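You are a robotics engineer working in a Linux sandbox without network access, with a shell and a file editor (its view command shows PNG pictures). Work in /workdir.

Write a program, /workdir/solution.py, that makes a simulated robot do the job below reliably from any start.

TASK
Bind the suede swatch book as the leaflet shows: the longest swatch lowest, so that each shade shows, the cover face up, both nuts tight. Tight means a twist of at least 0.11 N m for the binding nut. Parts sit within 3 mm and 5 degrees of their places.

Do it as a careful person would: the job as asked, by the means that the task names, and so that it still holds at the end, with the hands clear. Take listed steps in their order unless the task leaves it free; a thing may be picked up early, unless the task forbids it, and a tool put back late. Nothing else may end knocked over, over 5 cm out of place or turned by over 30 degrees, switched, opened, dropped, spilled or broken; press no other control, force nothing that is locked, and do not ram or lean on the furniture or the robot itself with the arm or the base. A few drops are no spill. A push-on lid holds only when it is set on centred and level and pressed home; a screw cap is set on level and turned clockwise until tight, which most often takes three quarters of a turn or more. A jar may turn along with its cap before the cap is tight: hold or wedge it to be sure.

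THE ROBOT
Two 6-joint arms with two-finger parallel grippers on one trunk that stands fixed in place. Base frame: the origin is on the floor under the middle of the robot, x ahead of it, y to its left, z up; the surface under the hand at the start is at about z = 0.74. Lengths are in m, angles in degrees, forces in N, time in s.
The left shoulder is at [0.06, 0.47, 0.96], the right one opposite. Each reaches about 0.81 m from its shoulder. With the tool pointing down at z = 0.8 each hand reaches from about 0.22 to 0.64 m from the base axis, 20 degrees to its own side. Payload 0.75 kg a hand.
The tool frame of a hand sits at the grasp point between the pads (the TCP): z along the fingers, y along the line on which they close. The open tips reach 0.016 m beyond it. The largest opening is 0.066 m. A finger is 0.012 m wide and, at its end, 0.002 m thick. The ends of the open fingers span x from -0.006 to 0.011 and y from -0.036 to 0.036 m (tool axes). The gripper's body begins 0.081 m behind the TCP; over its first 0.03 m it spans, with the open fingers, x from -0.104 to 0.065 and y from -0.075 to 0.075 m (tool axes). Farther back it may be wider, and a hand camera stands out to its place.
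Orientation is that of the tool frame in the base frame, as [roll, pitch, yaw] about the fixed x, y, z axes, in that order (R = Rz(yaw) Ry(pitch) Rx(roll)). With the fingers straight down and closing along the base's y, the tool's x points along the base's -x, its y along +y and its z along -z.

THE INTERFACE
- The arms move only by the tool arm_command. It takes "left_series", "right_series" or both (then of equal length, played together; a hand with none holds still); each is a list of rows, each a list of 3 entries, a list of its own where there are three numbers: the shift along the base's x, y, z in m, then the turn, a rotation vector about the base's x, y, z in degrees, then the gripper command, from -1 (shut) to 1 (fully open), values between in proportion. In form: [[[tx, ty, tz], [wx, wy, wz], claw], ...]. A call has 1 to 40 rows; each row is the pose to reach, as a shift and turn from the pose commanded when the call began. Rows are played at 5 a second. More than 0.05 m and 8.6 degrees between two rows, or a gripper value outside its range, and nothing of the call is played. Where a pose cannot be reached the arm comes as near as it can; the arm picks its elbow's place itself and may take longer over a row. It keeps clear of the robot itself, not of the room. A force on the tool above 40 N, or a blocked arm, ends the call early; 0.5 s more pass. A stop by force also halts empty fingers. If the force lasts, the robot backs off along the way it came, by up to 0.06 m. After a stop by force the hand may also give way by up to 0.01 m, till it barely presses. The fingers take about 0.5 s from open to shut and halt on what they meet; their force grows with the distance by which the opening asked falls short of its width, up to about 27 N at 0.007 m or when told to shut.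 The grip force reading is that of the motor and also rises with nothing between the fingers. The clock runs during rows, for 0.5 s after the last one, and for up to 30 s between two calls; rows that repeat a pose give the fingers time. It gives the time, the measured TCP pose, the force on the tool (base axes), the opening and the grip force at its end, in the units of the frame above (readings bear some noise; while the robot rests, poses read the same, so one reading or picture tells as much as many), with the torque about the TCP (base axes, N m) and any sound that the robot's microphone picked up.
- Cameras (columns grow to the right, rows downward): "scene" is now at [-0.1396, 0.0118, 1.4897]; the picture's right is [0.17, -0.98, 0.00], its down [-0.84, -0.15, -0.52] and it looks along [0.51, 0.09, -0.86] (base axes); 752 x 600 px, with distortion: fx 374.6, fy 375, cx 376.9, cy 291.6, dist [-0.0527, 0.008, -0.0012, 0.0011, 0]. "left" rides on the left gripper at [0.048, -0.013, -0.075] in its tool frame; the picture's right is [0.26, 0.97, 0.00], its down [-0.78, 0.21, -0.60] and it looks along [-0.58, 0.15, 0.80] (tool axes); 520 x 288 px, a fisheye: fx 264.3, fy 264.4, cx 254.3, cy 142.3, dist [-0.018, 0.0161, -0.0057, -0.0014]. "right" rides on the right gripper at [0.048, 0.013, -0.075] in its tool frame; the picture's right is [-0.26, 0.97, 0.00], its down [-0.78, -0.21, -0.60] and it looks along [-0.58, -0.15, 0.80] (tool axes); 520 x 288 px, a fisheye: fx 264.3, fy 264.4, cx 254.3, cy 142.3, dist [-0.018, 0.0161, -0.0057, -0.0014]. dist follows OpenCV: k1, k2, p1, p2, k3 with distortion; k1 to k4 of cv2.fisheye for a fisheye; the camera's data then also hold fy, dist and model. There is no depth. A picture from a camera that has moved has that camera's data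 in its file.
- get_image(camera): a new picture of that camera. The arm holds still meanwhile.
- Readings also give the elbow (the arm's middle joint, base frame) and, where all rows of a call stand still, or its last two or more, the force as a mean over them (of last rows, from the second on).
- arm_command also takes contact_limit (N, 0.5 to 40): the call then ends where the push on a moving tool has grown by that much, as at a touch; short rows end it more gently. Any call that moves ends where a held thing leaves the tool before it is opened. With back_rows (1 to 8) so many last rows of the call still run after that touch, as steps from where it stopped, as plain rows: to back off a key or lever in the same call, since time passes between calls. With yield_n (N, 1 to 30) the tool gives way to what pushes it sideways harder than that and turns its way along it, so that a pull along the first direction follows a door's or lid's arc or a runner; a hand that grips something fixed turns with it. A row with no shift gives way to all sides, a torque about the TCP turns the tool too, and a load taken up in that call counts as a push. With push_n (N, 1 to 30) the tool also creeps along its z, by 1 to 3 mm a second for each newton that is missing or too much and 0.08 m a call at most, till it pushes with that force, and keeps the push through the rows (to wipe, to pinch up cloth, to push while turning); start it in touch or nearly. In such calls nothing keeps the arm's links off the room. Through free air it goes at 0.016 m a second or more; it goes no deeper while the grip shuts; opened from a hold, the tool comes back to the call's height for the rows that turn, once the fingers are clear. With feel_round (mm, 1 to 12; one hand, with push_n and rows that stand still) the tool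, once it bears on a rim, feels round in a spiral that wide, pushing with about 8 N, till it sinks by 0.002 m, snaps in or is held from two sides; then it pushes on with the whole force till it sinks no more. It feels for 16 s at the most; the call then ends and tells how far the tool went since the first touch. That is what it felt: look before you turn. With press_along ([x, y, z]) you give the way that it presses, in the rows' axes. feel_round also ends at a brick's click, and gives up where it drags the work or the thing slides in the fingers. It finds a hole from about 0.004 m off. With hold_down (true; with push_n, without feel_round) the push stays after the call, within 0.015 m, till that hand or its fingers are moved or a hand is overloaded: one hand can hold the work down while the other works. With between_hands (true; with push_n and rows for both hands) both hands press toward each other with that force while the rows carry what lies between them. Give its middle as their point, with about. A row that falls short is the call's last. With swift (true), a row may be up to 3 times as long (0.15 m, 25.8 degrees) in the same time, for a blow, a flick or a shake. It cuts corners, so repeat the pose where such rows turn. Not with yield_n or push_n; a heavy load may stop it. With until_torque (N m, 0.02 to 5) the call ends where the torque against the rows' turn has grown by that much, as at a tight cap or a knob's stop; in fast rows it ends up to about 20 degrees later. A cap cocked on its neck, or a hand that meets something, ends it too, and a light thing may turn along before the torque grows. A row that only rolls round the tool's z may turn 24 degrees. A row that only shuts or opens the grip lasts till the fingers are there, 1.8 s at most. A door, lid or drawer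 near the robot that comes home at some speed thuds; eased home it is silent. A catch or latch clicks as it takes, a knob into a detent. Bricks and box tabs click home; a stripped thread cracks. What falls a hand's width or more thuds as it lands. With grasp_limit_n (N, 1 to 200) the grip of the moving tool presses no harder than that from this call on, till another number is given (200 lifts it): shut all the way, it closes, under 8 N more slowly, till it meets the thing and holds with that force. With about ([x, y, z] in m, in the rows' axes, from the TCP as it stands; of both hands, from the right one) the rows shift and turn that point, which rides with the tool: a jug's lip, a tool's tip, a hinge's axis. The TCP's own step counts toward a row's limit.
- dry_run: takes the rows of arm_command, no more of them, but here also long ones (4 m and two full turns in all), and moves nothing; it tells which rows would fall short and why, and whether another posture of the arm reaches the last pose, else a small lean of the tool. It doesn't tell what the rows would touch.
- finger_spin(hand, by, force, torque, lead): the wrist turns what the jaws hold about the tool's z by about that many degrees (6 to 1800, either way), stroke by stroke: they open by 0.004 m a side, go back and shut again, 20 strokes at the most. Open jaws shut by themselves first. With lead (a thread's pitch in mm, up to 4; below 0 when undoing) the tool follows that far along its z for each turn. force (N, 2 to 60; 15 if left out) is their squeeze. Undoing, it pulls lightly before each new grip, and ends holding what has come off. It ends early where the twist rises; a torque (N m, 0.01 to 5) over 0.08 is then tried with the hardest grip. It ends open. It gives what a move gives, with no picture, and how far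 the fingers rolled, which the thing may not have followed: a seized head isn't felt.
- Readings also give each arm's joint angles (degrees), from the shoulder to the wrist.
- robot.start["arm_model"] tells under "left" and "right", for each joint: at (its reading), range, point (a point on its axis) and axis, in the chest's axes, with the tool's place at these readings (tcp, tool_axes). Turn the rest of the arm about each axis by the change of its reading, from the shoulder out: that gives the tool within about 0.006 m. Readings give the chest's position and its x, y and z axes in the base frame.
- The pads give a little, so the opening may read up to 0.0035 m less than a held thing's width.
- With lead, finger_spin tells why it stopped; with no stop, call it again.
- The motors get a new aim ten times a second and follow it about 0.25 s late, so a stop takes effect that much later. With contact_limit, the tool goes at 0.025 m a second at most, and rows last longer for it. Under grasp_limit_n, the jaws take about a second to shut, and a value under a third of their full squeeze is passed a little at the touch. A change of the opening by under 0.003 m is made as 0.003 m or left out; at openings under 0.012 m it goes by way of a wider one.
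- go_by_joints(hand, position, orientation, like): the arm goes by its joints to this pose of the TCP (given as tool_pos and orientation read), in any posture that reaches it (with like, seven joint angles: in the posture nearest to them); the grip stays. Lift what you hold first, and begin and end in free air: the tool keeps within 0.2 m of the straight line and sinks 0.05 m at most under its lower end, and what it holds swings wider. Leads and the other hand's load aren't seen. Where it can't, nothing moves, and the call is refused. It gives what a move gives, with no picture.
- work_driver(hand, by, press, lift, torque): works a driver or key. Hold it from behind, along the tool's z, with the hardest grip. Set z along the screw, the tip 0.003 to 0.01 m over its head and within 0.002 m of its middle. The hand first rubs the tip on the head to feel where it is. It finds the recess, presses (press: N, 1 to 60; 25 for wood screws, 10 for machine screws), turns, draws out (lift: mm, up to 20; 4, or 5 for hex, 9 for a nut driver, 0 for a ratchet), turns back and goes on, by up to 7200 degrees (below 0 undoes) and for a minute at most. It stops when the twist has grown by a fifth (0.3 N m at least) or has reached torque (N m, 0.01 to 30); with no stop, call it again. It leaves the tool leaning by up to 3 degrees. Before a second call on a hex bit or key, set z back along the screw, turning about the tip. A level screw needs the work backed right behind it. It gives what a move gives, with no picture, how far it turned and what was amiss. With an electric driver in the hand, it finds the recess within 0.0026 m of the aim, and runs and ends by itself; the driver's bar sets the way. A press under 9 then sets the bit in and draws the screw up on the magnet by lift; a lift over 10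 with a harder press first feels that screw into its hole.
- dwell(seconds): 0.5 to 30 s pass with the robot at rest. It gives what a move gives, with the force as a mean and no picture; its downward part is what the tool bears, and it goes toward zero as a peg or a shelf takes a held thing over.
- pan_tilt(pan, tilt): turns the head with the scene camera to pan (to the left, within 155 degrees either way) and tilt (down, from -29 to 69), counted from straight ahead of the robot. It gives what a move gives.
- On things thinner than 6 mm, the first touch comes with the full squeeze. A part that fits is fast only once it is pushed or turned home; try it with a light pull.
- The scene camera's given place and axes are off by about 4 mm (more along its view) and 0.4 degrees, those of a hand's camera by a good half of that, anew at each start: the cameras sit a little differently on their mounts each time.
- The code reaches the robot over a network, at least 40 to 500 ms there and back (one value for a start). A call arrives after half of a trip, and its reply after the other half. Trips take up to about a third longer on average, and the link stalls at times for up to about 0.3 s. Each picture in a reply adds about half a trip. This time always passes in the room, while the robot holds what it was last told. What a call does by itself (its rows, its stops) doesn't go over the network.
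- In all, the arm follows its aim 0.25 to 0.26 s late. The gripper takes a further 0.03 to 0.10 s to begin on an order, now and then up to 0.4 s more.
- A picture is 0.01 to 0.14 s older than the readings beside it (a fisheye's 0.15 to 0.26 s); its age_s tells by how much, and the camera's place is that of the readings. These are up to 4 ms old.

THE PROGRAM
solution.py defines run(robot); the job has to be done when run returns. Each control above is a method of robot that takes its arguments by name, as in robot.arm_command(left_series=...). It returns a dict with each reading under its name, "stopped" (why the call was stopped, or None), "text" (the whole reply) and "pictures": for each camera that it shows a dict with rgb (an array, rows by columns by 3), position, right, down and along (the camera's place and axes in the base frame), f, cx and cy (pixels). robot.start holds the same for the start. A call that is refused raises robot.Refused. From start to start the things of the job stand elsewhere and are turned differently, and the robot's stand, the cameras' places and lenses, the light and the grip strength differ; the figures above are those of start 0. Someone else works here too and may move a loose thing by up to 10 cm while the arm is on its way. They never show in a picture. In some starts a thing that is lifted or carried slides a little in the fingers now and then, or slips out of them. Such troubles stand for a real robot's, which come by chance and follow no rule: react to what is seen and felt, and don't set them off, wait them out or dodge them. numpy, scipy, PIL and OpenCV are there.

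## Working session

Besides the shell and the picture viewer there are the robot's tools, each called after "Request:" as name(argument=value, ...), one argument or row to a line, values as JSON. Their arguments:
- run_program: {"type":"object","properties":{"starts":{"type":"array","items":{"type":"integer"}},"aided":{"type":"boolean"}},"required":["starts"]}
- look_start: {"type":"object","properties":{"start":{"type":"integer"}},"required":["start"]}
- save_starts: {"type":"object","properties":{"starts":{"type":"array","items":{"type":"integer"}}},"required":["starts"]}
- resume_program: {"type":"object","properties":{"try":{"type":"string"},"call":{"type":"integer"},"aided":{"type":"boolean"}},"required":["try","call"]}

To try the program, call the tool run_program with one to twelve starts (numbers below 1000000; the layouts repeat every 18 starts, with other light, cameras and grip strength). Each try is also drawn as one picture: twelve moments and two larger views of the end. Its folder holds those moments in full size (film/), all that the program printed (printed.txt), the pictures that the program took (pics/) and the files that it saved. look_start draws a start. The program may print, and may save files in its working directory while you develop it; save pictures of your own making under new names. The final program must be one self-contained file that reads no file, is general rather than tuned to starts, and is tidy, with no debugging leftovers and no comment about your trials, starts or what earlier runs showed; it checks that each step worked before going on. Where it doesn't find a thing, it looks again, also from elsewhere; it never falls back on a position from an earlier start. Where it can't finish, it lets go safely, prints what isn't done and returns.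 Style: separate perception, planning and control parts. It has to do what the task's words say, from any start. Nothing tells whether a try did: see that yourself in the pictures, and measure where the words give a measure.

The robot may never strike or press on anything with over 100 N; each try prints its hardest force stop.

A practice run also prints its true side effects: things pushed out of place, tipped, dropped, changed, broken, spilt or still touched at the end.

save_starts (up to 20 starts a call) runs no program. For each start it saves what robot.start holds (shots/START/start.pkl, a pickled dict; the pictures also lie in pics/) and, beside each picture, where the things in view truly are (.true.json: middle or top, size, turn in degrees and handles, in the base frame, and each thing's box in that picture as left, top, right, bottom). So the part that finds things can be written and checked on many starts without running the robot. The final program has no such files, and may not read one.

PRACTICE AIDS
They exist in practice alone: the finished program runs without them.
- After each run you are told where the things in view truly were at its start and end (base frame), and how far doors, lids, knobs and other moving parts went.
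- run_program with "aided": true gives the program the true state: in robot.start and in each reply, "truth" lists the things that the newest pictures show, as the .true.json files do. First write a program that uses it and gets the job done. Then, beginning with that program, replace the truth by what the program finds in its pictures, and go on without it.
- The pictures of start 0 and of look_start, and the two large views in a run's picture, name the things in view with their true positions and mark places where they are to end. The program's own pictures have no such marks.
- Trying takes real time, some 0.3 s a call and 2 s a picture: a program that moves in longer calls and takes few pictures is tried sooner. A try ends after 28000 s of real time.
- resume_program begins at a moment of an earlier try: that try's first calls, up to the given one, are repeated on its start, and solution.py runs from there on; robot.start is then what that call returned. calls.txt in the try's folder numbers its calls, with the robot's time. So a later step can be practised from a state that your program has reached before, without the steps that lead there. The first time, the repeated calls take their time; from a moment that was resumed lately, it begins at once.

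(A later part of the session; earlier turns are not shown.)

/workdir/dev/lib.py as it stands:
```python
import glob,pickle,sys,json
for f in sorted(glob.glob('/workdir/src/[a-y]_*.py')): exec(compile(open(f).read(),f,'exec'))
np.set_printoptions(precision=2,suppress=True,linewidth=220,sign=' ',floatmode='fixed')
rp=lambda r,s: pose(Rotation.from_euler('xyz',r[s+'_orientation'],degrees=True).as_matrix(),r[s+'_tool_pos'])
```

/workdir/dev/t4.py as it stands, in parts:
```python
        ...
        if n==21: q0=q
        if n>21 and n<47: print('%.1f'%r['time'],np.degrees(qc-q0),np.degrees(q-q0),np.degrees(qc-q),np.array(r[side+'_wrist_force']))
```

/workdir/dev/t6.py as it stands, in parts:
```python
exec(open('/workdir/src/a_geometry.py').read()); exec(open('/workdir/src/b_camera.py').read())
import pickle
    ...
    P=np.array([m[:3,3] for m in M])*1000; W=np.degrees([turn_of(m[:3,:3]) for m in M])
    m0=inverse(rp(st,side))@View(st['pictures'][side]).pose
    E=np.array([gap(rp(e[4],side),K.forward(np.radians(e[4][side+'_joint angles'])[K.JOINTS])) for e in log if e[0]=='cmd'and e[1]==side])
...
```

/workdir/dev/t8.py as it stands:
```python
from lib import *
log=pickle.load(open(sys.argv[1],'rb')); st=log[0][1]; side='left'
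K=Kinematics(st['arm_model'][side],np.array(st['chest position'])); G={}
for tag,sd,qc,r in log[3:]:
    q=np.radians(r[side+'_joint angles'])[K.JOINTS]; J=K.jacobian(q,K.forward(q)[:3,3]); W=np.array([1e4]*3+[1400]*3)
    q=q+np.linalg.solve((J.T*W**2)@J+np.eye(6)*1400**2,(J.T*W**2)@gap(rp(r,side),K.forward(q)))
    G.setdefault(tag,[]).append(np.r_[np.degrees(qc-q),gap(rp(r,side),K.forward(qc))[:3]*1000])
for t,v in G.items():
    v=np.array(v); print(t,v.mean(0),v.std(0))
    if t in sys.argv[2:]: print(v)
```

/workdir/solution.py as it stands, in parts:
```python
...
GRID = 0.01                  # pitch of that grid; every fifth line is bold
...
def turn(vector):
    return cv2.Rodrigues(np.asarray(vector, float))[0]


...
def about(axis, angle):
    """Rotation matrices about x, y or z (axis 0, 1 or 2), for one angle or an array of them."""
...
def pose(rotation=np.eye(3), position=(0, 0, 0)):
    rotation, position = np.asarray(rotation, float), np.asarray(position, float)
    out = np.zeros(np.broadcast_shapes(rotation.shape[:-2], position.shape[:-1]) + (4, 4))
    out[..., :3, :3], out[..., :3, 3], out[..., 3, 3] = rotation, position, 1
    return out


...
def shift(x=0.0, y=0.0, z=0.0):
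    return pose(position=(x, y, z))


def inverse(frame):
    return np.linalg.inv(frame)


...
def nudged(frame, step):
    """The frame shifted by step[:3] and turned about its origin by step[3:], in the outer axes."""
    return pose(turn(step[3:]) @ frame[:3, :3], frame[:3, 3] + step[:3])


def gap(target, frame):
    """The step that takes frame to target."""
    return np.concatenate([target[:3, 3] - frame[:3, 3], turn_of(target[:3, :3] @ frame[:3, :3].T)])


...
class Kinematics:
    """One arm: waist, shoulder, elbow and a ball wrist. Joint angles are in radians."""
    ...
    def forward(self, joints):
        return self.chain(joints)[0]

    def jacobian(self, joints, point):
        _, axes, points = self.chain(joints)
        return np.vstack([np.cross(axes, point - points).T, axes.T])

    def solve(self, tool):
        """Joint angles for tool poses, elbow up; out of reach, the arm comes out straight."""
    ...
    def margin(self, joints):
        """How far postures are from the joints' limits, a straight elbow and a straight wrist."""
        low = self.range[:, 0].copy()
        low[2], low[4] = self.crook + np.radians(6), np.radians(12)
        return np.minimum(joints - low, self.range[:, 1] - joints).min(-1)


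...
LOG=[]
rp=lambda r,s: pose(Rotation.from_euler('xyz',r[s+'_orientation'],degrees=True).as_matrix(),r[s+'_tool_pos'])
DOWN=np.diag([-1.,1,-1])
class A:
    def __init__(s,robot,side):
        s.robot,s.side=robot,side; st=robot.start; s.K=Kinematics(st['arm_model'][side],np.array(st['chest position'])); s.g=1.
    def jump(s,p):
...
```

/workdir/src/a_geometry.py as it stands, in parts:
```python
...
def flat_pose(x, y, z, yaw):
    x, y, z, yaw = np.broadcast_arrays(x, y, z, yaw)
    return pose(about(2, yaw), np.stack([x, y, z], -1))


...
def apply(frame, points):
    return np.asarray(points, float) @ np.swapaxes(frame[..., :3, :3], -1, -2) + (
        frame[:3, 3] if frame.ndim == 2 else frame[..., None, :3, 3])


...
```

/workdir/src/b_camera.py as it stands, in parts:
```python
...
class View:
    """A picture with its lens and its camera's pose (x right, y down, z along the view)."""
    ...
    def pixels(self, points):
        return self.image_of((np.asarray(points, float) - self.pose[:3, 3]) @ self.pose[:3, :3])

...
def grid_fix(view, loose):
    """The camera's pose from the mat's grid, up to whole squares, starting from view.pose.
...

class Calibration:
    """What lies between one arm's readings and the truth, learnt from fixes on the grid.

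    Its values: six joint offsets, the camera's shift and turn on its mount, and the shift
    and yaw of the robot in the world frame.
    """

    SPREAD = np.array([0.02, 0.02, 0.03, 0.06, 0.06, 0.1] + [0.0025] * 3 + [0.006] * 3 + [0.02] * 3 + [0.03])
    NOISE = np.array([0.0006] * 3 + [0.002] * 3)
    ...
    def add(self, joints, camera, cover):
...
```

```bash
cd /workdir/dev; python3 t8.py ../runs/006_start3/log.pkl null dwell steps
```

```text
x [  0.06  -0.99  -0.68  -0.10   0.28   0.25  -2.53   3.47 -10.63] [ 0.27  0.64  0.38  0.04  0.05  0.50  3.23  1.04  6.26]
null [ 0.26 -0.48 -0.30 -0.09  0.25  0.62  0.17  2.55 -5.26] [ 0.01  0.04  0.05  0.01  0.02  0.01  0.20  0.25  0.44]
[[ 0.25 -0.44 -0.21 -0.09  0.21  0.62  0.40  2.10 -4.60]
 [ 0.25 -0.43 -0.25 -0.09  0.26  0.61  0.30  2.20 -4.70]
 [ 0.25 -0.44 -0.27 -0.09  0.27  0.61  0.20  2.30 -4.90]
 [ 0.28 -0.49 -0.25 -0.10  0.25  0.64  0.40  2.50 -5.10]
 [ 0.27 -0.48 -0.30 -0.08  0.26  0.63  0.30  2.60 -5.20]
 [ 0.27 -0.48 -0.32 -0.08  0.26  0.63  0.20  2.70 -5.30]
 [ 0.26 -0.50 -0.33 -0.08  0.27  0.62  0.10  2.70 -5.50]
 [ 0.27 -0.50 -0.34 -0.08  0.27  0.62  0.10  2.80 -5.60]
 [ 0.24 -0.49 -0.37 -0.10  0.26  0.61 -0.30  2.80 -5.60]
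 [ 0.26 -0.59 -0.32 -0.09  0.24  0.63 -0.00  2.80 -6.10]]
null6 [ 0.21 -0.64 -0.40 -0.03  0.27  0.59 -0.47  3.08 -6.83] [ 0.03  0.03  0.05  0.03  0.01  0.02  0.27  0.13  0.34]
dwell [ 0.16 -0.69 -0.47  0.02  0.26  0.55 -0.90  3.30 -7.43] [ 0.00  0.01  0.01  0.00  0.01  0.00  0.07  0.00  0.15]
[[ 0.17 -0.68 -0.46  0.03  0.25  0.55 -0.80  3.30 -7.20]
 [ 0.16 -0.69 -0.47  0.02  0.26  0.55 -0.90  3.30 -7.40]
 [ 0.16 -0.70 -0.47  0.02  0.26  0.55 -0.90  3.30 -7.50]
 [ 0.16 -0.71 -0.48  0.02  0.27  0.54 -1.00  3.30 -7.60]]
fast [ 0.12 -0.31 -0.32 -0.01  0.08  0.41 -0.66  2.23 -3.75] [ 0.03  0.17  0.39  0.02  0.20  0.10  0.56  1.00  0.56]
slow [ 0.05 -0.44 -0.20 -0.09  0.06  0.41 -1.01  1.50 -4.38] [ 0.01  0.09  0.14  0.01  0.11  0.04  0.27  0.22  0.55]
dither [  0.03  -1.22  -0.48  -0.10   0.05   0.01  -3.13   3.71 -11.38] [ 0.08  0.17  0.26  0.05  0.23  0.07  0.48  1.00  1.05]
allfast [-0.26 -0.50 -0.02 -0.29  0.06 -0.25 -2.88 -1.27 -4.33] [ 0.06  0.10  0.19  0.10  0.17  0.12  0.51  0.65  0.85]
allslow [-0.31 -0.43 -0.18 -0.23  0.13 -0.29 -3.24 -1.09 -4.35] [ 0.07  0.15  0.19  0.07  0.13  0.08  0.43  0.62  0.52]
steps [-0.22 -0.78 -0.34 -0.16  0.02  0.11 -3.70  0.96 -7.53] [ 0.04  0.42  0.22  0.02  0.08  0.24  1.28  1.16  3.98]
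[[ -0.28  -1.76  -0.94  -0.19   0.11  -0.38  -6.80   4.10 -17.40]
 [ -0.30  -1.63  -0.82  -0.19   0.12  -0.37  -6.40   3.30 -16.00]
 [ -0.30  -1.49  -0.73  -0.16  -0.06  -0.27  -6.20   3.20 -14.40]
 [ -0.28  -1.35  -0.62  -0.17   0.05  -0.25  -5.40   2.40 -13.00]
 [ -0.28  -1.22  -0.52  -0.14   0.02  -0.17  -4.90   1.90 -11.60]
 [ -0.25  -1.12  -0.42  -0.17  -0.13  -0.05  -4.70   1.90 -10.30]
 [ -0.26  -1.00  -0.35  -0.17   0.06  -0.00  -4.10   0.90  -9.40]
 [ -0.26  -0.90  -0.26  -0.17   0.04   0.03  -3.70   0.40  -8.20]
 [ -0.23  -0.77  -0.17  -0.18  -0.06   0.10  -3.30   0.30  -6.80]
 [ -0.22  -0.64  -0.24  -0.16   0.01   0.16  -3.20   0.40  -6.10]
 [ -0.22  -0.52  -0.19  -0.15  -0.01   0.14  -2.90   0.10  -4.90]
 [ -0.23  -0.45  -0.27  -0.12   0.01   0.20  -3.00   0.30  -4.60]
 [ -0.24  -0.47  -0.19  -0.17   0.04   0.24  -2.90  -0.20  -4.60]
 [ -0.23  -0.53  -0.19  -0.17  -0.04   0.28  -3.10   0.10  -5.00]
 [ -0.19  -0.51  -0.14  -0.16  -0.07   0.33  -2.70   0.20  -4.50]
 [ -0.18  -0.45  -0.34  -0.15   0.17   0.37  -2.80   0.40  -5.10]
 [ -0.19  -0.42  -0.32  -0.19   0.01   0.33  -3.20   0.60  -4.60]
 [ -0.17  -0.61  -0.23  -0.18  -0.04   0.32  -3.10   0.80  -5.70]
 [ -0.17  -0.57  -0.18  -0.14  -0.03   0.33  -2.80   0.60  -5.20]
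 [ -0.19  -0.62  -0.10  -0.15  -0.15   0.38  -3.00   0.50  -5.10]
 [ -0.18  -0.50  -0.18  -0.17   0.14   0.32  -2.50  -0.10  -4.90]
 [ -0.18  -0.47  -0.15  -0.15   0.01   0.21  -2.60   0.10  -4.40]
 [ -0.16  -0.42  -0.28  -0.18   0.13   0.23  -2.70   0.30  -4.60]
 [ -0.17  -0.36  -0.36  -0.14   0.13   0.30  -2.80   0.60  -4.40]]
```

```bash
cd /workdir/src; cat > k_arm.py <<'EOF'


# ======================================================================================
# Control: one arm
# ======================================================================================

class Arm:
    """Moves one arm in the world frame, allowing for the sag and the friction of its joints."""

    OPENING = 0.066

    def __init__(self, robot, side, lattice):
        self.robot, self.side, self.lattice = robot, side, lattice
        start = robot.start
        self.kin = Kinematics(start['arm_model'][side], np.array(start['chest position']))
        self._read(start)
        self.calibration = Calibration(self.kin, inverse(self.kin.forward(self.joints))
                                       @ View(start['pictures'][side]).pose)
        self.bias = np.zeros(6)
        self.aim = self.joints + self._lag(self.joints, 0)
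        self.claw = 1.0

    # ---- state

    def _read(self, reply):
        self.reply = reply
        joints = np.radians(reply[self.side + '_joint angles'])[Kinematics.JOINTS]
        read = pose(Rotation.from_euler('xyz', reply[self.side + '_orientation'], degrees=True).as_matrix(),
                    reply[self.side + '_tool_pos'])
        self.joints = self._refined(joints, read, np.eye(4))
        self.width = reply[self.side + '_grip_width']
        self.force = np.array(reply[self.side + '_wrist_force'])

    def _refined(self, joints, read, mount):
        model = self.kin.forward(joints) @ mount
        weighted = self.kin.jacobian(joints, model[:3, 3]).T * np.repeat([50.0, 1.0], 3)
        normal = weighted @ self.kin.jacobian(joints, model[:3, 3]) + 0.5 * np.eye(6)
        return joints + np.linalg.solve(normal, weighted @ gap(read, model))

    @property
    def tool(self):
        return self.calibration.tool(self.joints)

    def _lag(self, joints, heading):
        """How far the aim has to lie beyond joints that move the given ways (-1, 0 or 1)."""
        reach = np.linalg.norm(self.kin.forward(joints)[:2, 3] - self.kin.shoulder[:2])
        sag = np.array([0, -0.4 - 1.55 * reach, -0.42, 0, -0.1, 0])
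        play = np.array([0.22, 1.55 * reach, 0.3, 0.16, 0.17, 0.3])
        return np.radians(sag + play * heading) + self.bias

    def reaches(self, tool, margin=np.radians(2)):
        joints = self.calibration.joints(tool)
        return np.minimum(self.kin.margin(joints), self.kin.margin(joints + self.calibration.values[:6])) > margin

    # ---- commands

    def _play(self, aims, **options):
        """Plays joint aims as rows of the tool; says why the arm stopped early, or None."""
        before, aimed = self.joints, self.aim
        for first in range(0, len(aims), 40):
            origin = self.kin.forward(self.aim)
            steps = [gap(self.kin.forward(aim), origin) for aim in aims[first:first + 40]]
            rows = [[step[:3].tolist(), np.degrees(step[3:]).tolist(), self.claw] for step in steps]
            self._read(self.robot.arm_command(**{self.side + '_series': rows}, **options))
            self.aim = aims[first:first + 40][-1]
            if self.reply['stopped']:
                self.aim = self.joints + self._lag(self.joints, 0)
                return self.reply['stopped']
        heading = np.sign(self.aim - (aims[-4] if len(aims) > 3 else aimed))
        slid = (self.joints - before) * heading > np.radians(0.15)
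        surprise = self.aim - self.joints - self._lag(self.joints, heading)
        self.bias += np.where(slid, 0.5 * np.clip(surprise, -0.01, 0.01), 0)
        return None

    def follow(self, path, **options):
        """Takes the joints through the readings in path, one a row; a NaN leaves a joint's aim alone."""
        aims, aim, last = [], self.aim, self.joints
        for joints in path:
            idle = np.isnan(joints)
            joints = np.where(idle, last, joints)
            aim = np.where(idle | (joints == last), aim, joints + self._lag(joints, np.sign(joints - last)))
            aims.append(aim)
            last = joints
        return self._play(aims + aims[-1:], **options)

    def _spaced(self, at, step, angle):
        """Joints at(s) for s up to 1, close enough for rows of the given length and turn."""
        tools = [self.kin.forward(at(s)) for s in np.linspace(0, 1, 13)]
        moves = np.array([gap(b, a) for a, b in zip(tools, tools[1:])])
        count = 12 * max(np.linalg.norm(moves[:, :3], axis=1).max() / step,
                         np.linalg.norm(moves[:, 3:], axis=1).max() / np.radians(angle))
        count = int(np.ceil(max(count, 1)))
        return [at((i + 1) / count) for i in range(count)]

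    def line(self, target, step=0.012, **options):
        """Moves the tool along a straight line."""
        start = self.tool
        way = gap(target, start)
        return self.follow(self._spaced(lambda s: self.calibration.joints(nudged(start, way * s)), step, 3), **options)

    def swing(self, target, step=0.03):
        """Moves to a far pose by the joints, keeping the tool's height between that of both ends."""
        first, last = self.joints, self.calibration.joints(target)
        low, high = self.tool[2, 3], target[2, 3]

        def at(s):
            tool = self.calibration.tool(first + (last - first) * s)
            rise = max(0.0, low + (high - low) * s - tool[2, 3])
            return self.calibration.joints(shift(z=rise) @ tool)
        return self.follow(self._spaced(at, step, 6))

    def settle(self, target, within=0.001, tries=4):
        """Repeats short moves until the tool rests at the target."""
        for _ in range(tries):
            miss = gap(target, self.tool)
            if np.linalg.norm(miss[:3]) < within and np.linalg.norm(miss[3:]) < np.radians(1.2):
                return True
            goal = self.calibration.joints(target)
            lever = np.linalg.norm(self.kin.jacobian(goal, target[:3, 3]) * [[1], [1], [1], [.03], [.03], [.03]], axis=0)
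            idle = np.abs(goal - self.joints) * lever < within / 3
            self.follow([np.where(idle, np.nan, self.joints + (goal - self.joints) * s) for s in (0.4, 0.75, 1)])
        return False

    def jaws(self, width, force=None):
        self.claw = float(np.clip(2 * width / self.OPENING - 1, -1, 1))
        options = {} if force is None else {'grasp_limit_n': force}
        self._play([self.aim] * 2, **options)

    def look(self, fix=True):
        """A picture from the hand, placed in the world frame; a fix on the grid improves the calibration."""
        view = View(self.robot.get_image(camera=self.side)['pictures'][self.side])
        self.joints = self._refined(self.joints, view.pose, self.calibration.read_mount)
        view.pose = self.calibration.camera(self.joints)
        if fix:
            found = grid_fix(view, loose=len(self.calibration.fixes) < 3)
            camera = found and self.lattice.place(*found, view.pose, self.calibration)
            if camera is not None:
                self.calibration.add(self.joints, camera, found[1])
                view.pose, view.fixed = self.calibration.camera(self.joints), True
        return view
EOF
python3 - <<'EOF'
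s=open('b_camera.py').read()
s=s.replace('''class Calibration:''','''class Lattice:
    """Settles the whole squares that a grid fix leaves open, for both arms alike."""

    def __init__(self):
        self.bold = None

    def place(self, camera, cover, bold, expected, calibration):
        """The camera's pose in the world frame, or None if the fix can't be trusted."""
        back = inverse(calibration.mount)
        miss = (camera @ back - expected @ back)[:2, 3]
        squares = np.round(miss / GRID)
        ranked = np.sort(bold, 1)
        clear = bool((ranked[:, 0] > 0).all() and (ranked[:, -1] > 1.2 * ranked[:, -2]).all())
        if self.bold is None and clear:
            self.bold = bold.argmax(1) - squares
        if clear:
            phase = bold.argmax(1) - self.bold
            squares = phase + 5 * np.round((miss / GRID - phase) / 5)
        camera = shift(*(-squares * GRID)) @ camera
        off = gap(camera @ back, expected @ back)
        if len(calibration.fixes) < 3:
            return camera if clear else None
        near = np.abs(off[:3]).max() < (0.008 if clear else 0.004) and np.linalg.norm(off[3:]) < 0.035
        return camera if near else None


class Calibration:''')
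open('b_camera.py','w').write(s)
EOF
cd ..; cat > dev/hook.py <<'EOF'

import pickle
LOG=[]
_look=Arm.look
def look(self,*a,**k):
    v=_look(self,*a,**k); LOG.append(('view',self.side,{x:y for x,y in v.__dict__.items() if x!='smooth'},self.tool,self.width,self.reply['time'])); return v
Arm.look=look
def save(): pickle.dump(LOG,open('log.pkl','wb'))
def hand(x,y,z,yaw,lean=0):
    "yaw: direction of the camera side; lean: away from the camera"
    return pose(about(2,np.radians(yaw))@about(1,np.radians(-lean))@np.diag([1.,-1,-1]),(x,y,z))
EOF
cat src/[a-y]_*.py dev/hook.py > solution.py; cat >> solution.py <<'EOF'
def run(robot):
    lat=Lattice(); L,R=Arm(robot,'left',lat),Arm(robot,'right',lat)
    R.swing(hand(.25,-.4,1.0,180))
    def go(a,T):
        a.swing(T); v=a.look(); g=gap(T,a.tool); a.settle(T); g2=gap(T,a.tool); print(v.fixed,(g[:3]*1000).round(1),(g2[:3]*1000).round(1),np.degrees(g2[3:]).round(1))
    try:
        go(L,hand(.36,.17,.86,180)); go(L,hand(.42,.14,.85,90,25)); go(L,hand(.42,.16,.85,-90,20)); go(L,hand(.36,.13,.84,180,-15))
        for T in (hand(.382,.104,.80,90,28),hand(.382,.104,.79,90,28),hand(.382,.104,.79,90,0),hand(.382,.104,.79,90,-25),hand(.40,.128,.81,180,-40),hand(.41,.128,.805,180,-30),hand(.382,.10,.85,180,0),hand(.382,.104,.80,-90,25),hand(.382,.104,.85,-90,25),hand(.52,.091,.85,-103,25),hand(.52,.091,.785,-103,25),hand(.52,.091,.85,-103,25),
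             hand(.29,.12,.84,180,0),hand(.29,.12,.775,180,0),hand(.29,.12,.775,180,25),hand(.29,.12,.775,180,-30),hand(.29,.12,.84,90,25),hand(.393,.334,.84,88,28),hand(.393,.334,.785,88,28),hand(.393,.334,.84,88,28)):
            go(L,T); L.look()
        for w in (0.045,0.02,0.0,0.066): L.jaws(w); L.look()
        go(L,hand(.36,.15,.86,180,0))
        go(R,hand(.34,-.08,.88,-90,-25)); R.look(); go(R,hand(.35,-.06,.92,-90,-45)); R.look()
    finally: save()
EOF
```

```text
(no output)
```

Request:
run_program(
  starts=[3],
)

```text
start 3: the program ran to its end; ended at 211 s after 158 calls; force stops 0; side effects: none; picture: runs/007_start3/film.png
truly, at the start (base frame, m): back board middle [0.382, 0.05, 0.763], turned -90.0 degrees; brown swatch middle [0.477, -0.129, 0.758], turned -85.0 degrees; red swatch middle [0.393, 0.288, 0.758], turned -92.0 degrees; orange swatch middle [0.327, -0.143, 0.758], turned -85.0 degrees; beige swatch middle [0.543, 0.284, 0.758], turned -92.0 degrees; green swatch middle [0.318, 0.29, 0.758], turned -92.0 degrees; blue swatch middle [0.552, -0.122, 0.758], turned -85.0 degrees; grey swatch middle [0.468, 0.286, 0.758], turned -92.0 degrees; front cover middle [0.402, -0.136, 0.758], turned -85.0 degrees; binding plate middle [0.52, 0.091, 0.757], turned -103.0 degrees; binding nut middle [0.396, 0.402, 0.746], turned 162.0 degrees; binding nut middle [0.29, 0.12, 0.746], turned -153.0 degrees; swatch rack middle [0.44, -0.133, 0.748], turned -85.0 degrees; swatch rack middle [0.43, 0.287, 0.748], turned -92.0 degrees; plate rest middle [0.52, 0.091, 0.747], turned -103.0 degrees; swatch book leaflet middle [0.672, 0.062, 0.885], turned -91.0 degrees
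truly, at the end (base frame, m): back board middle [0.382, 0.05, 0.763], turned -90.0 degrees; brown swatch middle [0.477, -0.129, 0.758], turned -85.0 degrees; red swatch middle [0.393, 0.288, 0.758], turned -92.0 degrees; orange swatch middle [0.327, -0.143, 0.758], turned -85.0 degrees; beige swatch middle [0.543, 0.284, 0.758], turned -92.0 degrees; green swatch middle [0.318, 0.29, 0.758], turned -92.0 degrees; blue swatch middle [0.552, -0.122, 0.758], turned -85.0 degrees; grey swatch middle [0.468, 0.286, 0.758], turned -92.0 degrees; front cover middle [0.402, -0.136, 0.758], turned -85.0 degrees; binding plate middle [0.52, 0.091, 0.757], turned -103.0 degrees; binding nut middle [0.396, 0.402, 0.746], turned 162.0 degrees; binding nut middle [0.326, 0.159, 0.746], turned -154.0 degrees; swatch rack middle [0.43, 0.287, 0.748], turned -92.0 degrees; swatch rack middle [0.44, -0.133, 0.748], turned -85.0 degrees; plate rest middle [0.52, 0.091, 0.747], turned -103.0 degrees; swatch book leaflet middle [0.672, 0.062, 0.885], turned -91.0 degrees
True [-3.  -2.5  0.7] [-0.3  0.4  0.6] [ 0.2  0.2 -0.2]
True [ 1.3 -3.   3.2] [-0.2  0.5 -0.2] [-0.1 -0.1  0.3]
True [-1.6  2.5 -1.6] [-0.3  0.1  0.2] [0.2 0.  0.2]
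True [ 0.1 -1.8  4.1] [-1.   0.7 -2.2] [ 0.1  0.3 -0.1]
True [ 0.6 -0.7  1.3] [ 0.3  0.8 -0.4] [-0.2  0.2 -0.2]
True [-1.   1.4  0.8] [ 2.  -1.3  2.8] [-0.2 -0.  -0.1]
True [-1.   0.1 -0.5] [-0.3  0.5 -0.7] [-0.1  0.3  0.1]
True [-0.4  0.5 -0.7] [-0.4  0.5 -0.7] [0.1 0.4 0.1]
True [-1.5 -1.1  1. ] [0.1 0.3 1.9] [ 0.  -0.3 -0.2]
True [-0.4 -1.4  1.7] [-0.3  0.6  0.1] [0.2 0.2 0. ]
True [3.1 0.  2.7] [-1.8 -0.  -1. ] [ 0.3  0.3 -0.1]
True [-0.3 -1.  -0.4] [ 0.6 -1.8  2.6] [-0.1 -0.4 -0.3]
True [-2.   1.2 -0.2] [-0.2 -0.7 -1.4] [0.1 0.2 0.2]
True [ 1.4 -2.5  4.4] [-0.1 -0.2  0.7] [ 0.1 -0.   0.3]
True [-3.2  2.1  0. ] [-0.5  1.4 -1.2] [0.  0.2 0.2]
True [ 0.8  1.1 -3.6] [-2.2  0.4 -2.2] [ 0.2  0.5 -0.2]
True [-0.2  3.1 -2. ] [-0.9 -0.8  0.5] [0.  0.1 0.1]
True [ 0.5 -0.2  1. ] [ 1.  -0.   0.1] [-0.1 -0.2 -0.1]
True [ 0.4 -0.5 -0.3] [ 0.4 -0.5 -0.3] [-0.3  0.1  0.2]
True [-1.6  1.6 -0.2] [ 0.3  0.8 -0.4] [0.  0.1 0.5]
True [ 1.4 -1.5  1.5] [-0.2 -0.6  0.6] [-0.1  0.4  0. ]
True [-1.3 -4.1  0.2] [-0.4  0.7 -1.2] [0.1 0.2 0.1]
True [-2.7  1.4  1.3] [-0.1  0.3 -1.6] [-0.1  0.  -0. ]
True [-0.4  0.2  0.3] [-0.4  0.2  0.3] [-0.2 -0.3  0.1]
True [ 1.3 -1.8  0.4] [ 0.6  0.2 -0.1] [0.  0.  0.3]
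True [ 3.4  2.3 -3. ] [-0.1  0.6 -0.4] [0.1 0.1 0. ]
False [-1.3 -1.  -1. ] [ 0.1  0.4 -1.1] [-0.1 -0.2  0.2]
```

```bash
cat >> /workdir/dev/lib.py <<'EOF'
def mkview(d):
    v=View.__new__(View); v.__dict__.update(d); v.smooth=cv2.GaussianBlur(v.rgb.astype(np.float32),(0,0),0.6); return v
def views(path):
    return [(mkview(e[2]),)+tuple(e[3:])+(e[1],) for e in pickle.load(open(path,'rb')) if e[0]=='view']
def sheet(ims,cols,path='/tmp/a.png',labels=None):
    ims=[np.ascontiguousarray(i[:,:,::-1]) for i in ims]
    for k,i in enumerate(ims): cv2.putText(i,str(labels[k] if labels is not None else k),(4,14),0,0.5,(0,255,255),1)
    ims+=[ims[0]*0]*(-len(ims)%cols)
    cv2.imwrite(path,np.vstack([np.hstack(ims[i:i+cols]) for i in range(0,len(ims),cols)]))
EOF
cd /workdir/dev; python3 -c "
from lib import *
V=views('../runs/007_start3/log.pkl'); print(len(V))
idx=[5,7,9,11,13,15,19,25,29,31,33,35,41,44,46,49,51,52]
sheet([V[i][0].rgb for i in idx],3,labels=idx)
print([ (i,V[i][0].fixed) for i in idx])
"
```

```text
53
[(5, True), (7, True), (9, True), (11, True), (13, True), (15, True), (19, True), (25, True), (29, True), (31, True), (33, True), (35, True), (41, True), (44, True), (46, True), (49, True), (51, False), (52, False)]
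```

View /tmp/a.png

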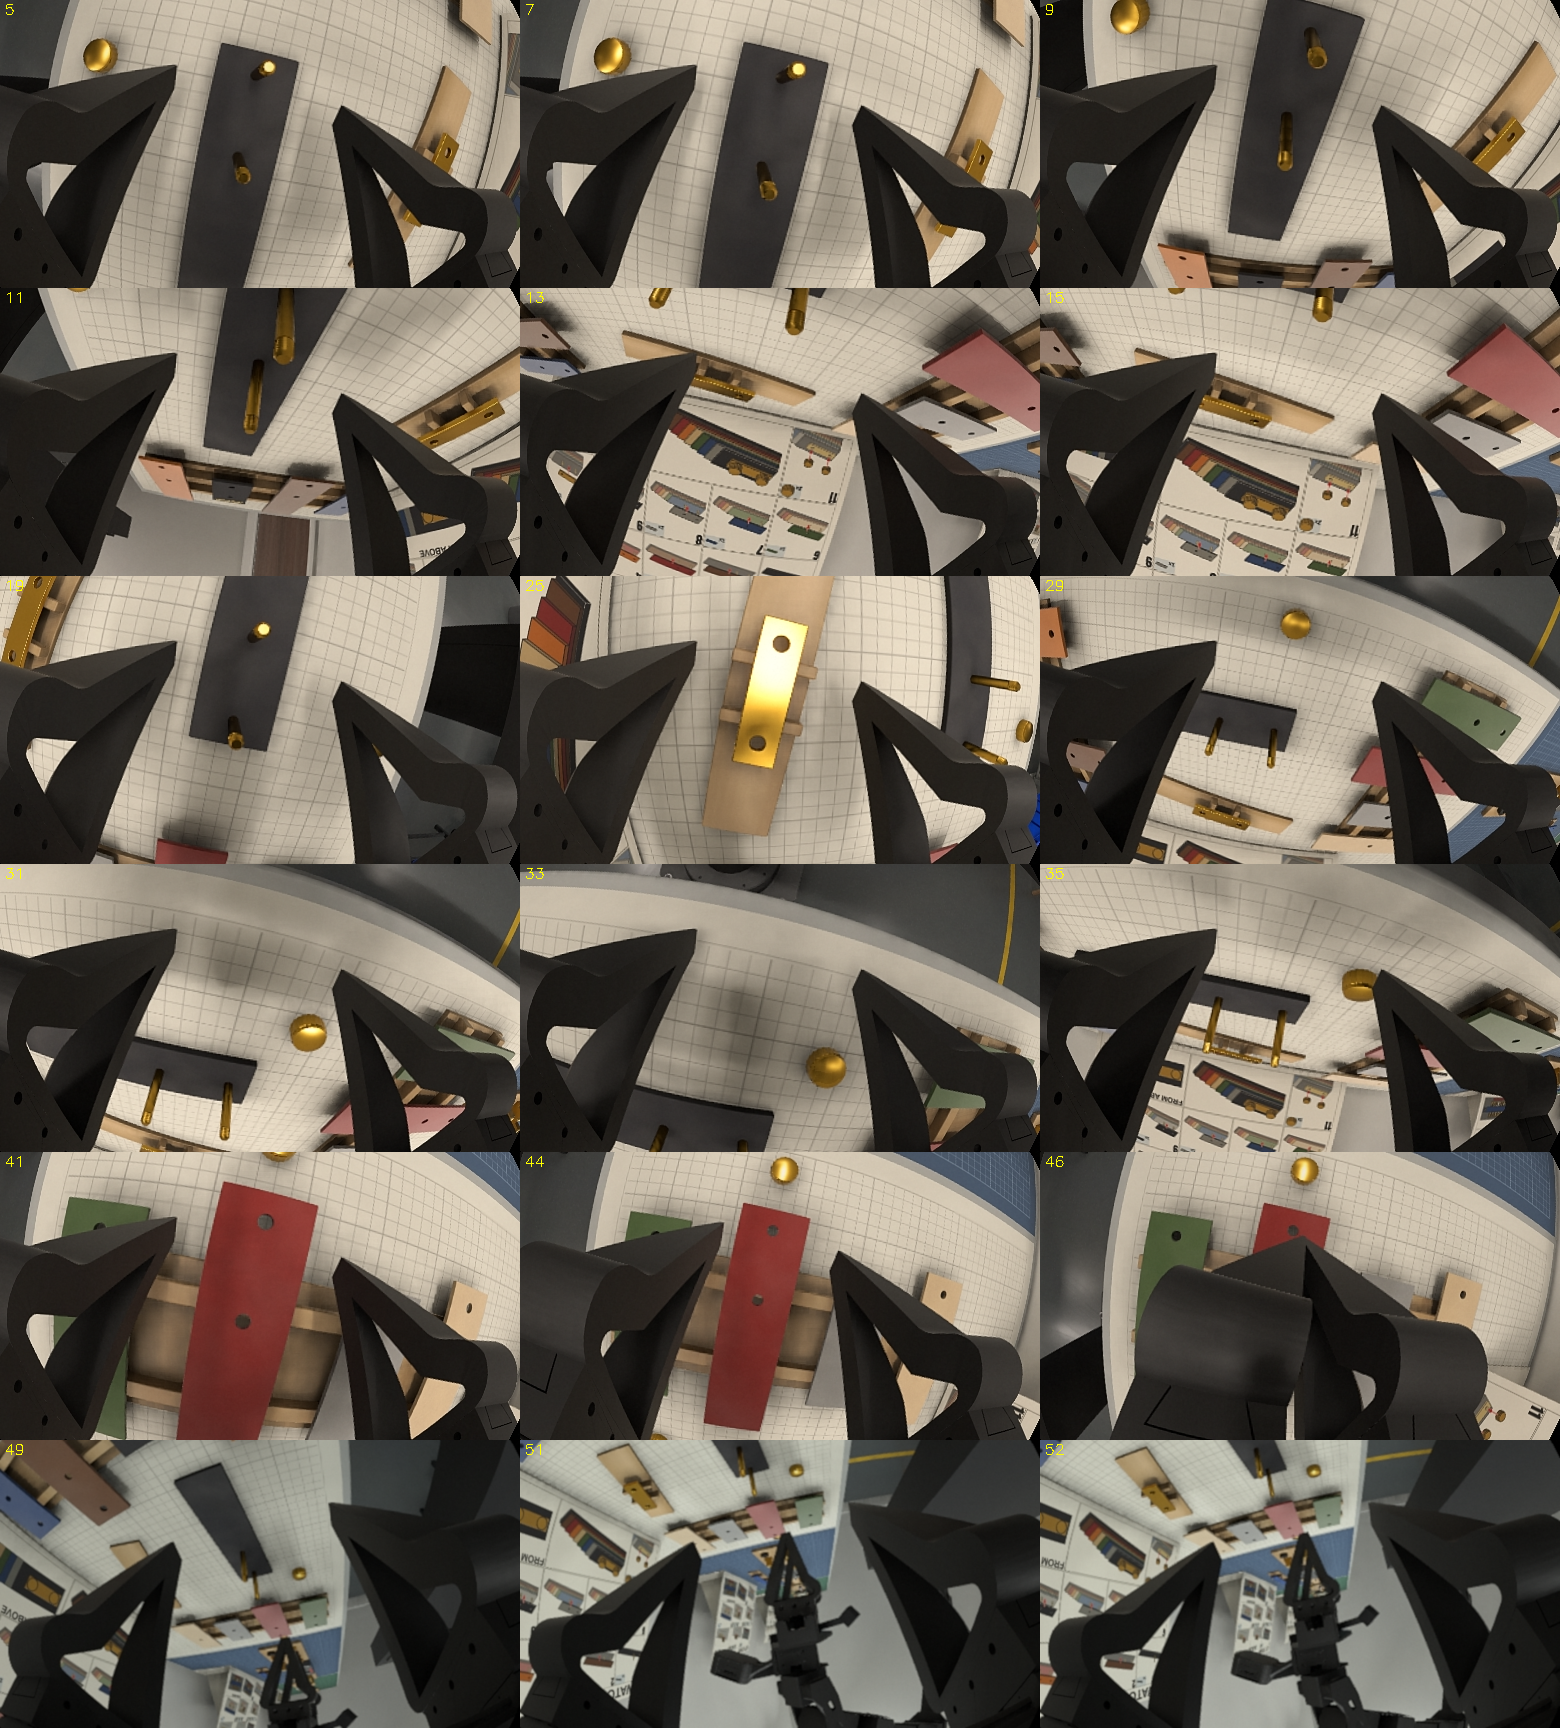

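```bash
cd /workdir/dev; cat >> lib.py <<'EOF'
def ortho(v,frame,half,res=0.0001):
    "resample the picture on the xy plane of frame"
    xs=np.arange(-half[0],half[0],res); ys=np.arange(half[1],-half[1],-res)
    X,Y=np.meshgrid(xs,ys); px=v.pixels(apply(frame,np.stack([X,Y,0*X],-1).reshape(-1,3))).reshape(X.shape+(2,)).astype(np.float32)
    return cv2.remap(v.rgb,px,None,cv2.INTER_CUBIC)
def crop(v,u,vv,h=30,z=7):
    return cv2.resize(cv2.getRectSubPix(v.rgb,(2*h,2*h),(float(u),float(vv))),None,fx=z,fy=z,interpolation=cv2.INTER_CUBIC)
EOF
python3 -c "
from lib import *
V=views('../runs/007_start3/log.pkl')
c=[(11,284,50),(11,253,125),(13,275,28),(15,283,28),(7,275,70),(7,247,188),(9,245,148),(35,319,120),(31,309,168),(33,306,203),(41,265,70),(41,243,170)]
sheet([crop(V[i][0],u,w,28,7) for i,u,w in c],4)
"
```

```text
(no output)
```

View /tmp/a.png

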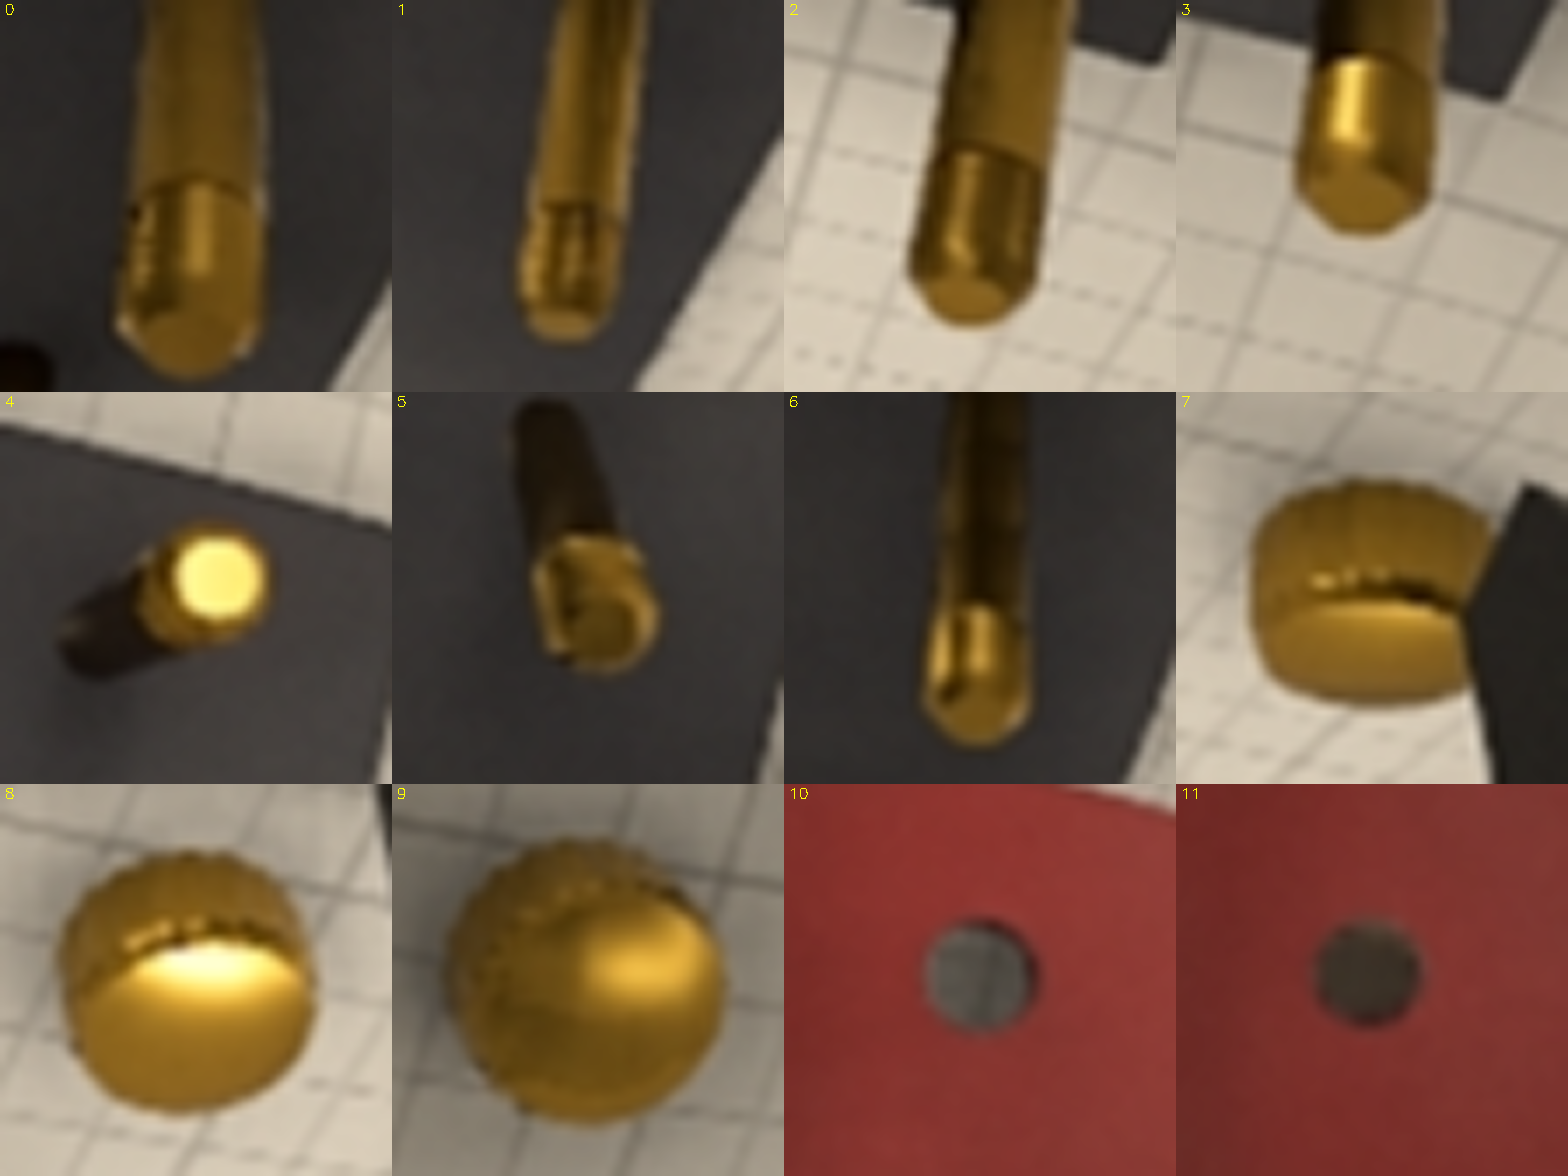

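```bash
cd /workdir/dev; cat > t9.py <<'EOF'
from lib import *
from scipy.optimize import least_squares
V=views('../runs/007_start3/log.pkl')
# triangulate post tops from crops (pixel centres of the flat top)
def px(i,u,w,x,y): return V[i][0],np.array([u+(x-195.5)/7,w+(y-195.5)/7])
p1=[px(7,275,70,218,184),px(11,284,50,188,338),px(13,275,28,186,298),px(15,283,28,186,207)]
p2=[px(7,247,188,208,238),px(9,245,148,192,325),px(11,253,125,172,325)]
P=[]
for obs in (p1,p2):
    r=least_squares(lambda p:np.concatenate([v.pixels(p)-q for v,q in obs]),[.38,.1,.78]); print(r.x*1000,r.fun); P.append(r.x)
print('spacing',np.linalg.norm(P[0]-P[1])*1000)
def grid(im,half,res):
    im=im.copy()
    for x in np.arange(-200,200,2):
        u=int(round((x/1000+half[0])/res)); w=int(round((half[1]-x/1000)/res)); n=14 if x%10==0 else 6
        cv2.line(im,(u,im.shape[0]//2-n//2),(u,im.shape[0]//2+n//2),(0,255,0),1); cv2.line(im,(im.shape[1]//2-n//2,w),(im.shape[1]//2+n//2,w),(0,255,0),1)
    return im
mid=(P[0]+P[1])/2; yaw=np.arctan2(*(P[1]-P[0])[1::-1]); print(np.degrees(yaw),mid)
H=(0.045,0.026); res=0.00012
ims=[grid(ortho(V[7][0],flat_pose(mid[0],mid[1],0.746,yaw),H,res),H,res), grid(ortho(V[41][0],flat_pose(.393+.0016+0.001,.288+.046,0.7595,np.radians(-92)),H,res),H,res),grid(ortho(V[25][0],flat_pose(.52+.001,.091,0.759,np.radians(-103)),H,res),H,res),
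 grid(ortho(V[41][0],flat_pose(.393+0.001,.288,0.756,np.radians(-92))@shift(y=0.02),H,res),H,res),
 grid(ortho(V[31][0],flat_pose(mid[0],mid[1],0.765,yaw)@pose(about(0,np.pi/2)),H,res),H,res),
 grid(ortho(V[35][0],flat_pose(mid[0],mid[1],0.765,yaw)@pose(about(0,np.pi/2))@shift(z=.0225),H,res),H,res)]
sheet(ims,2)
EOF
python3 t9.py
```

```text
[ 383.77  125.93  785.62] [-0.28 -0.19  0.20 -0.17 -0.16  0.42 -0.17 -0.27]
[ 384.17   79.72  785.73] [ 0.22 -0.07 -0.09  0.21 -0.15 -0.19]
spacing 46.21309209304022
-89.4957812172419 [ 0.38  0.10  0.79]
```

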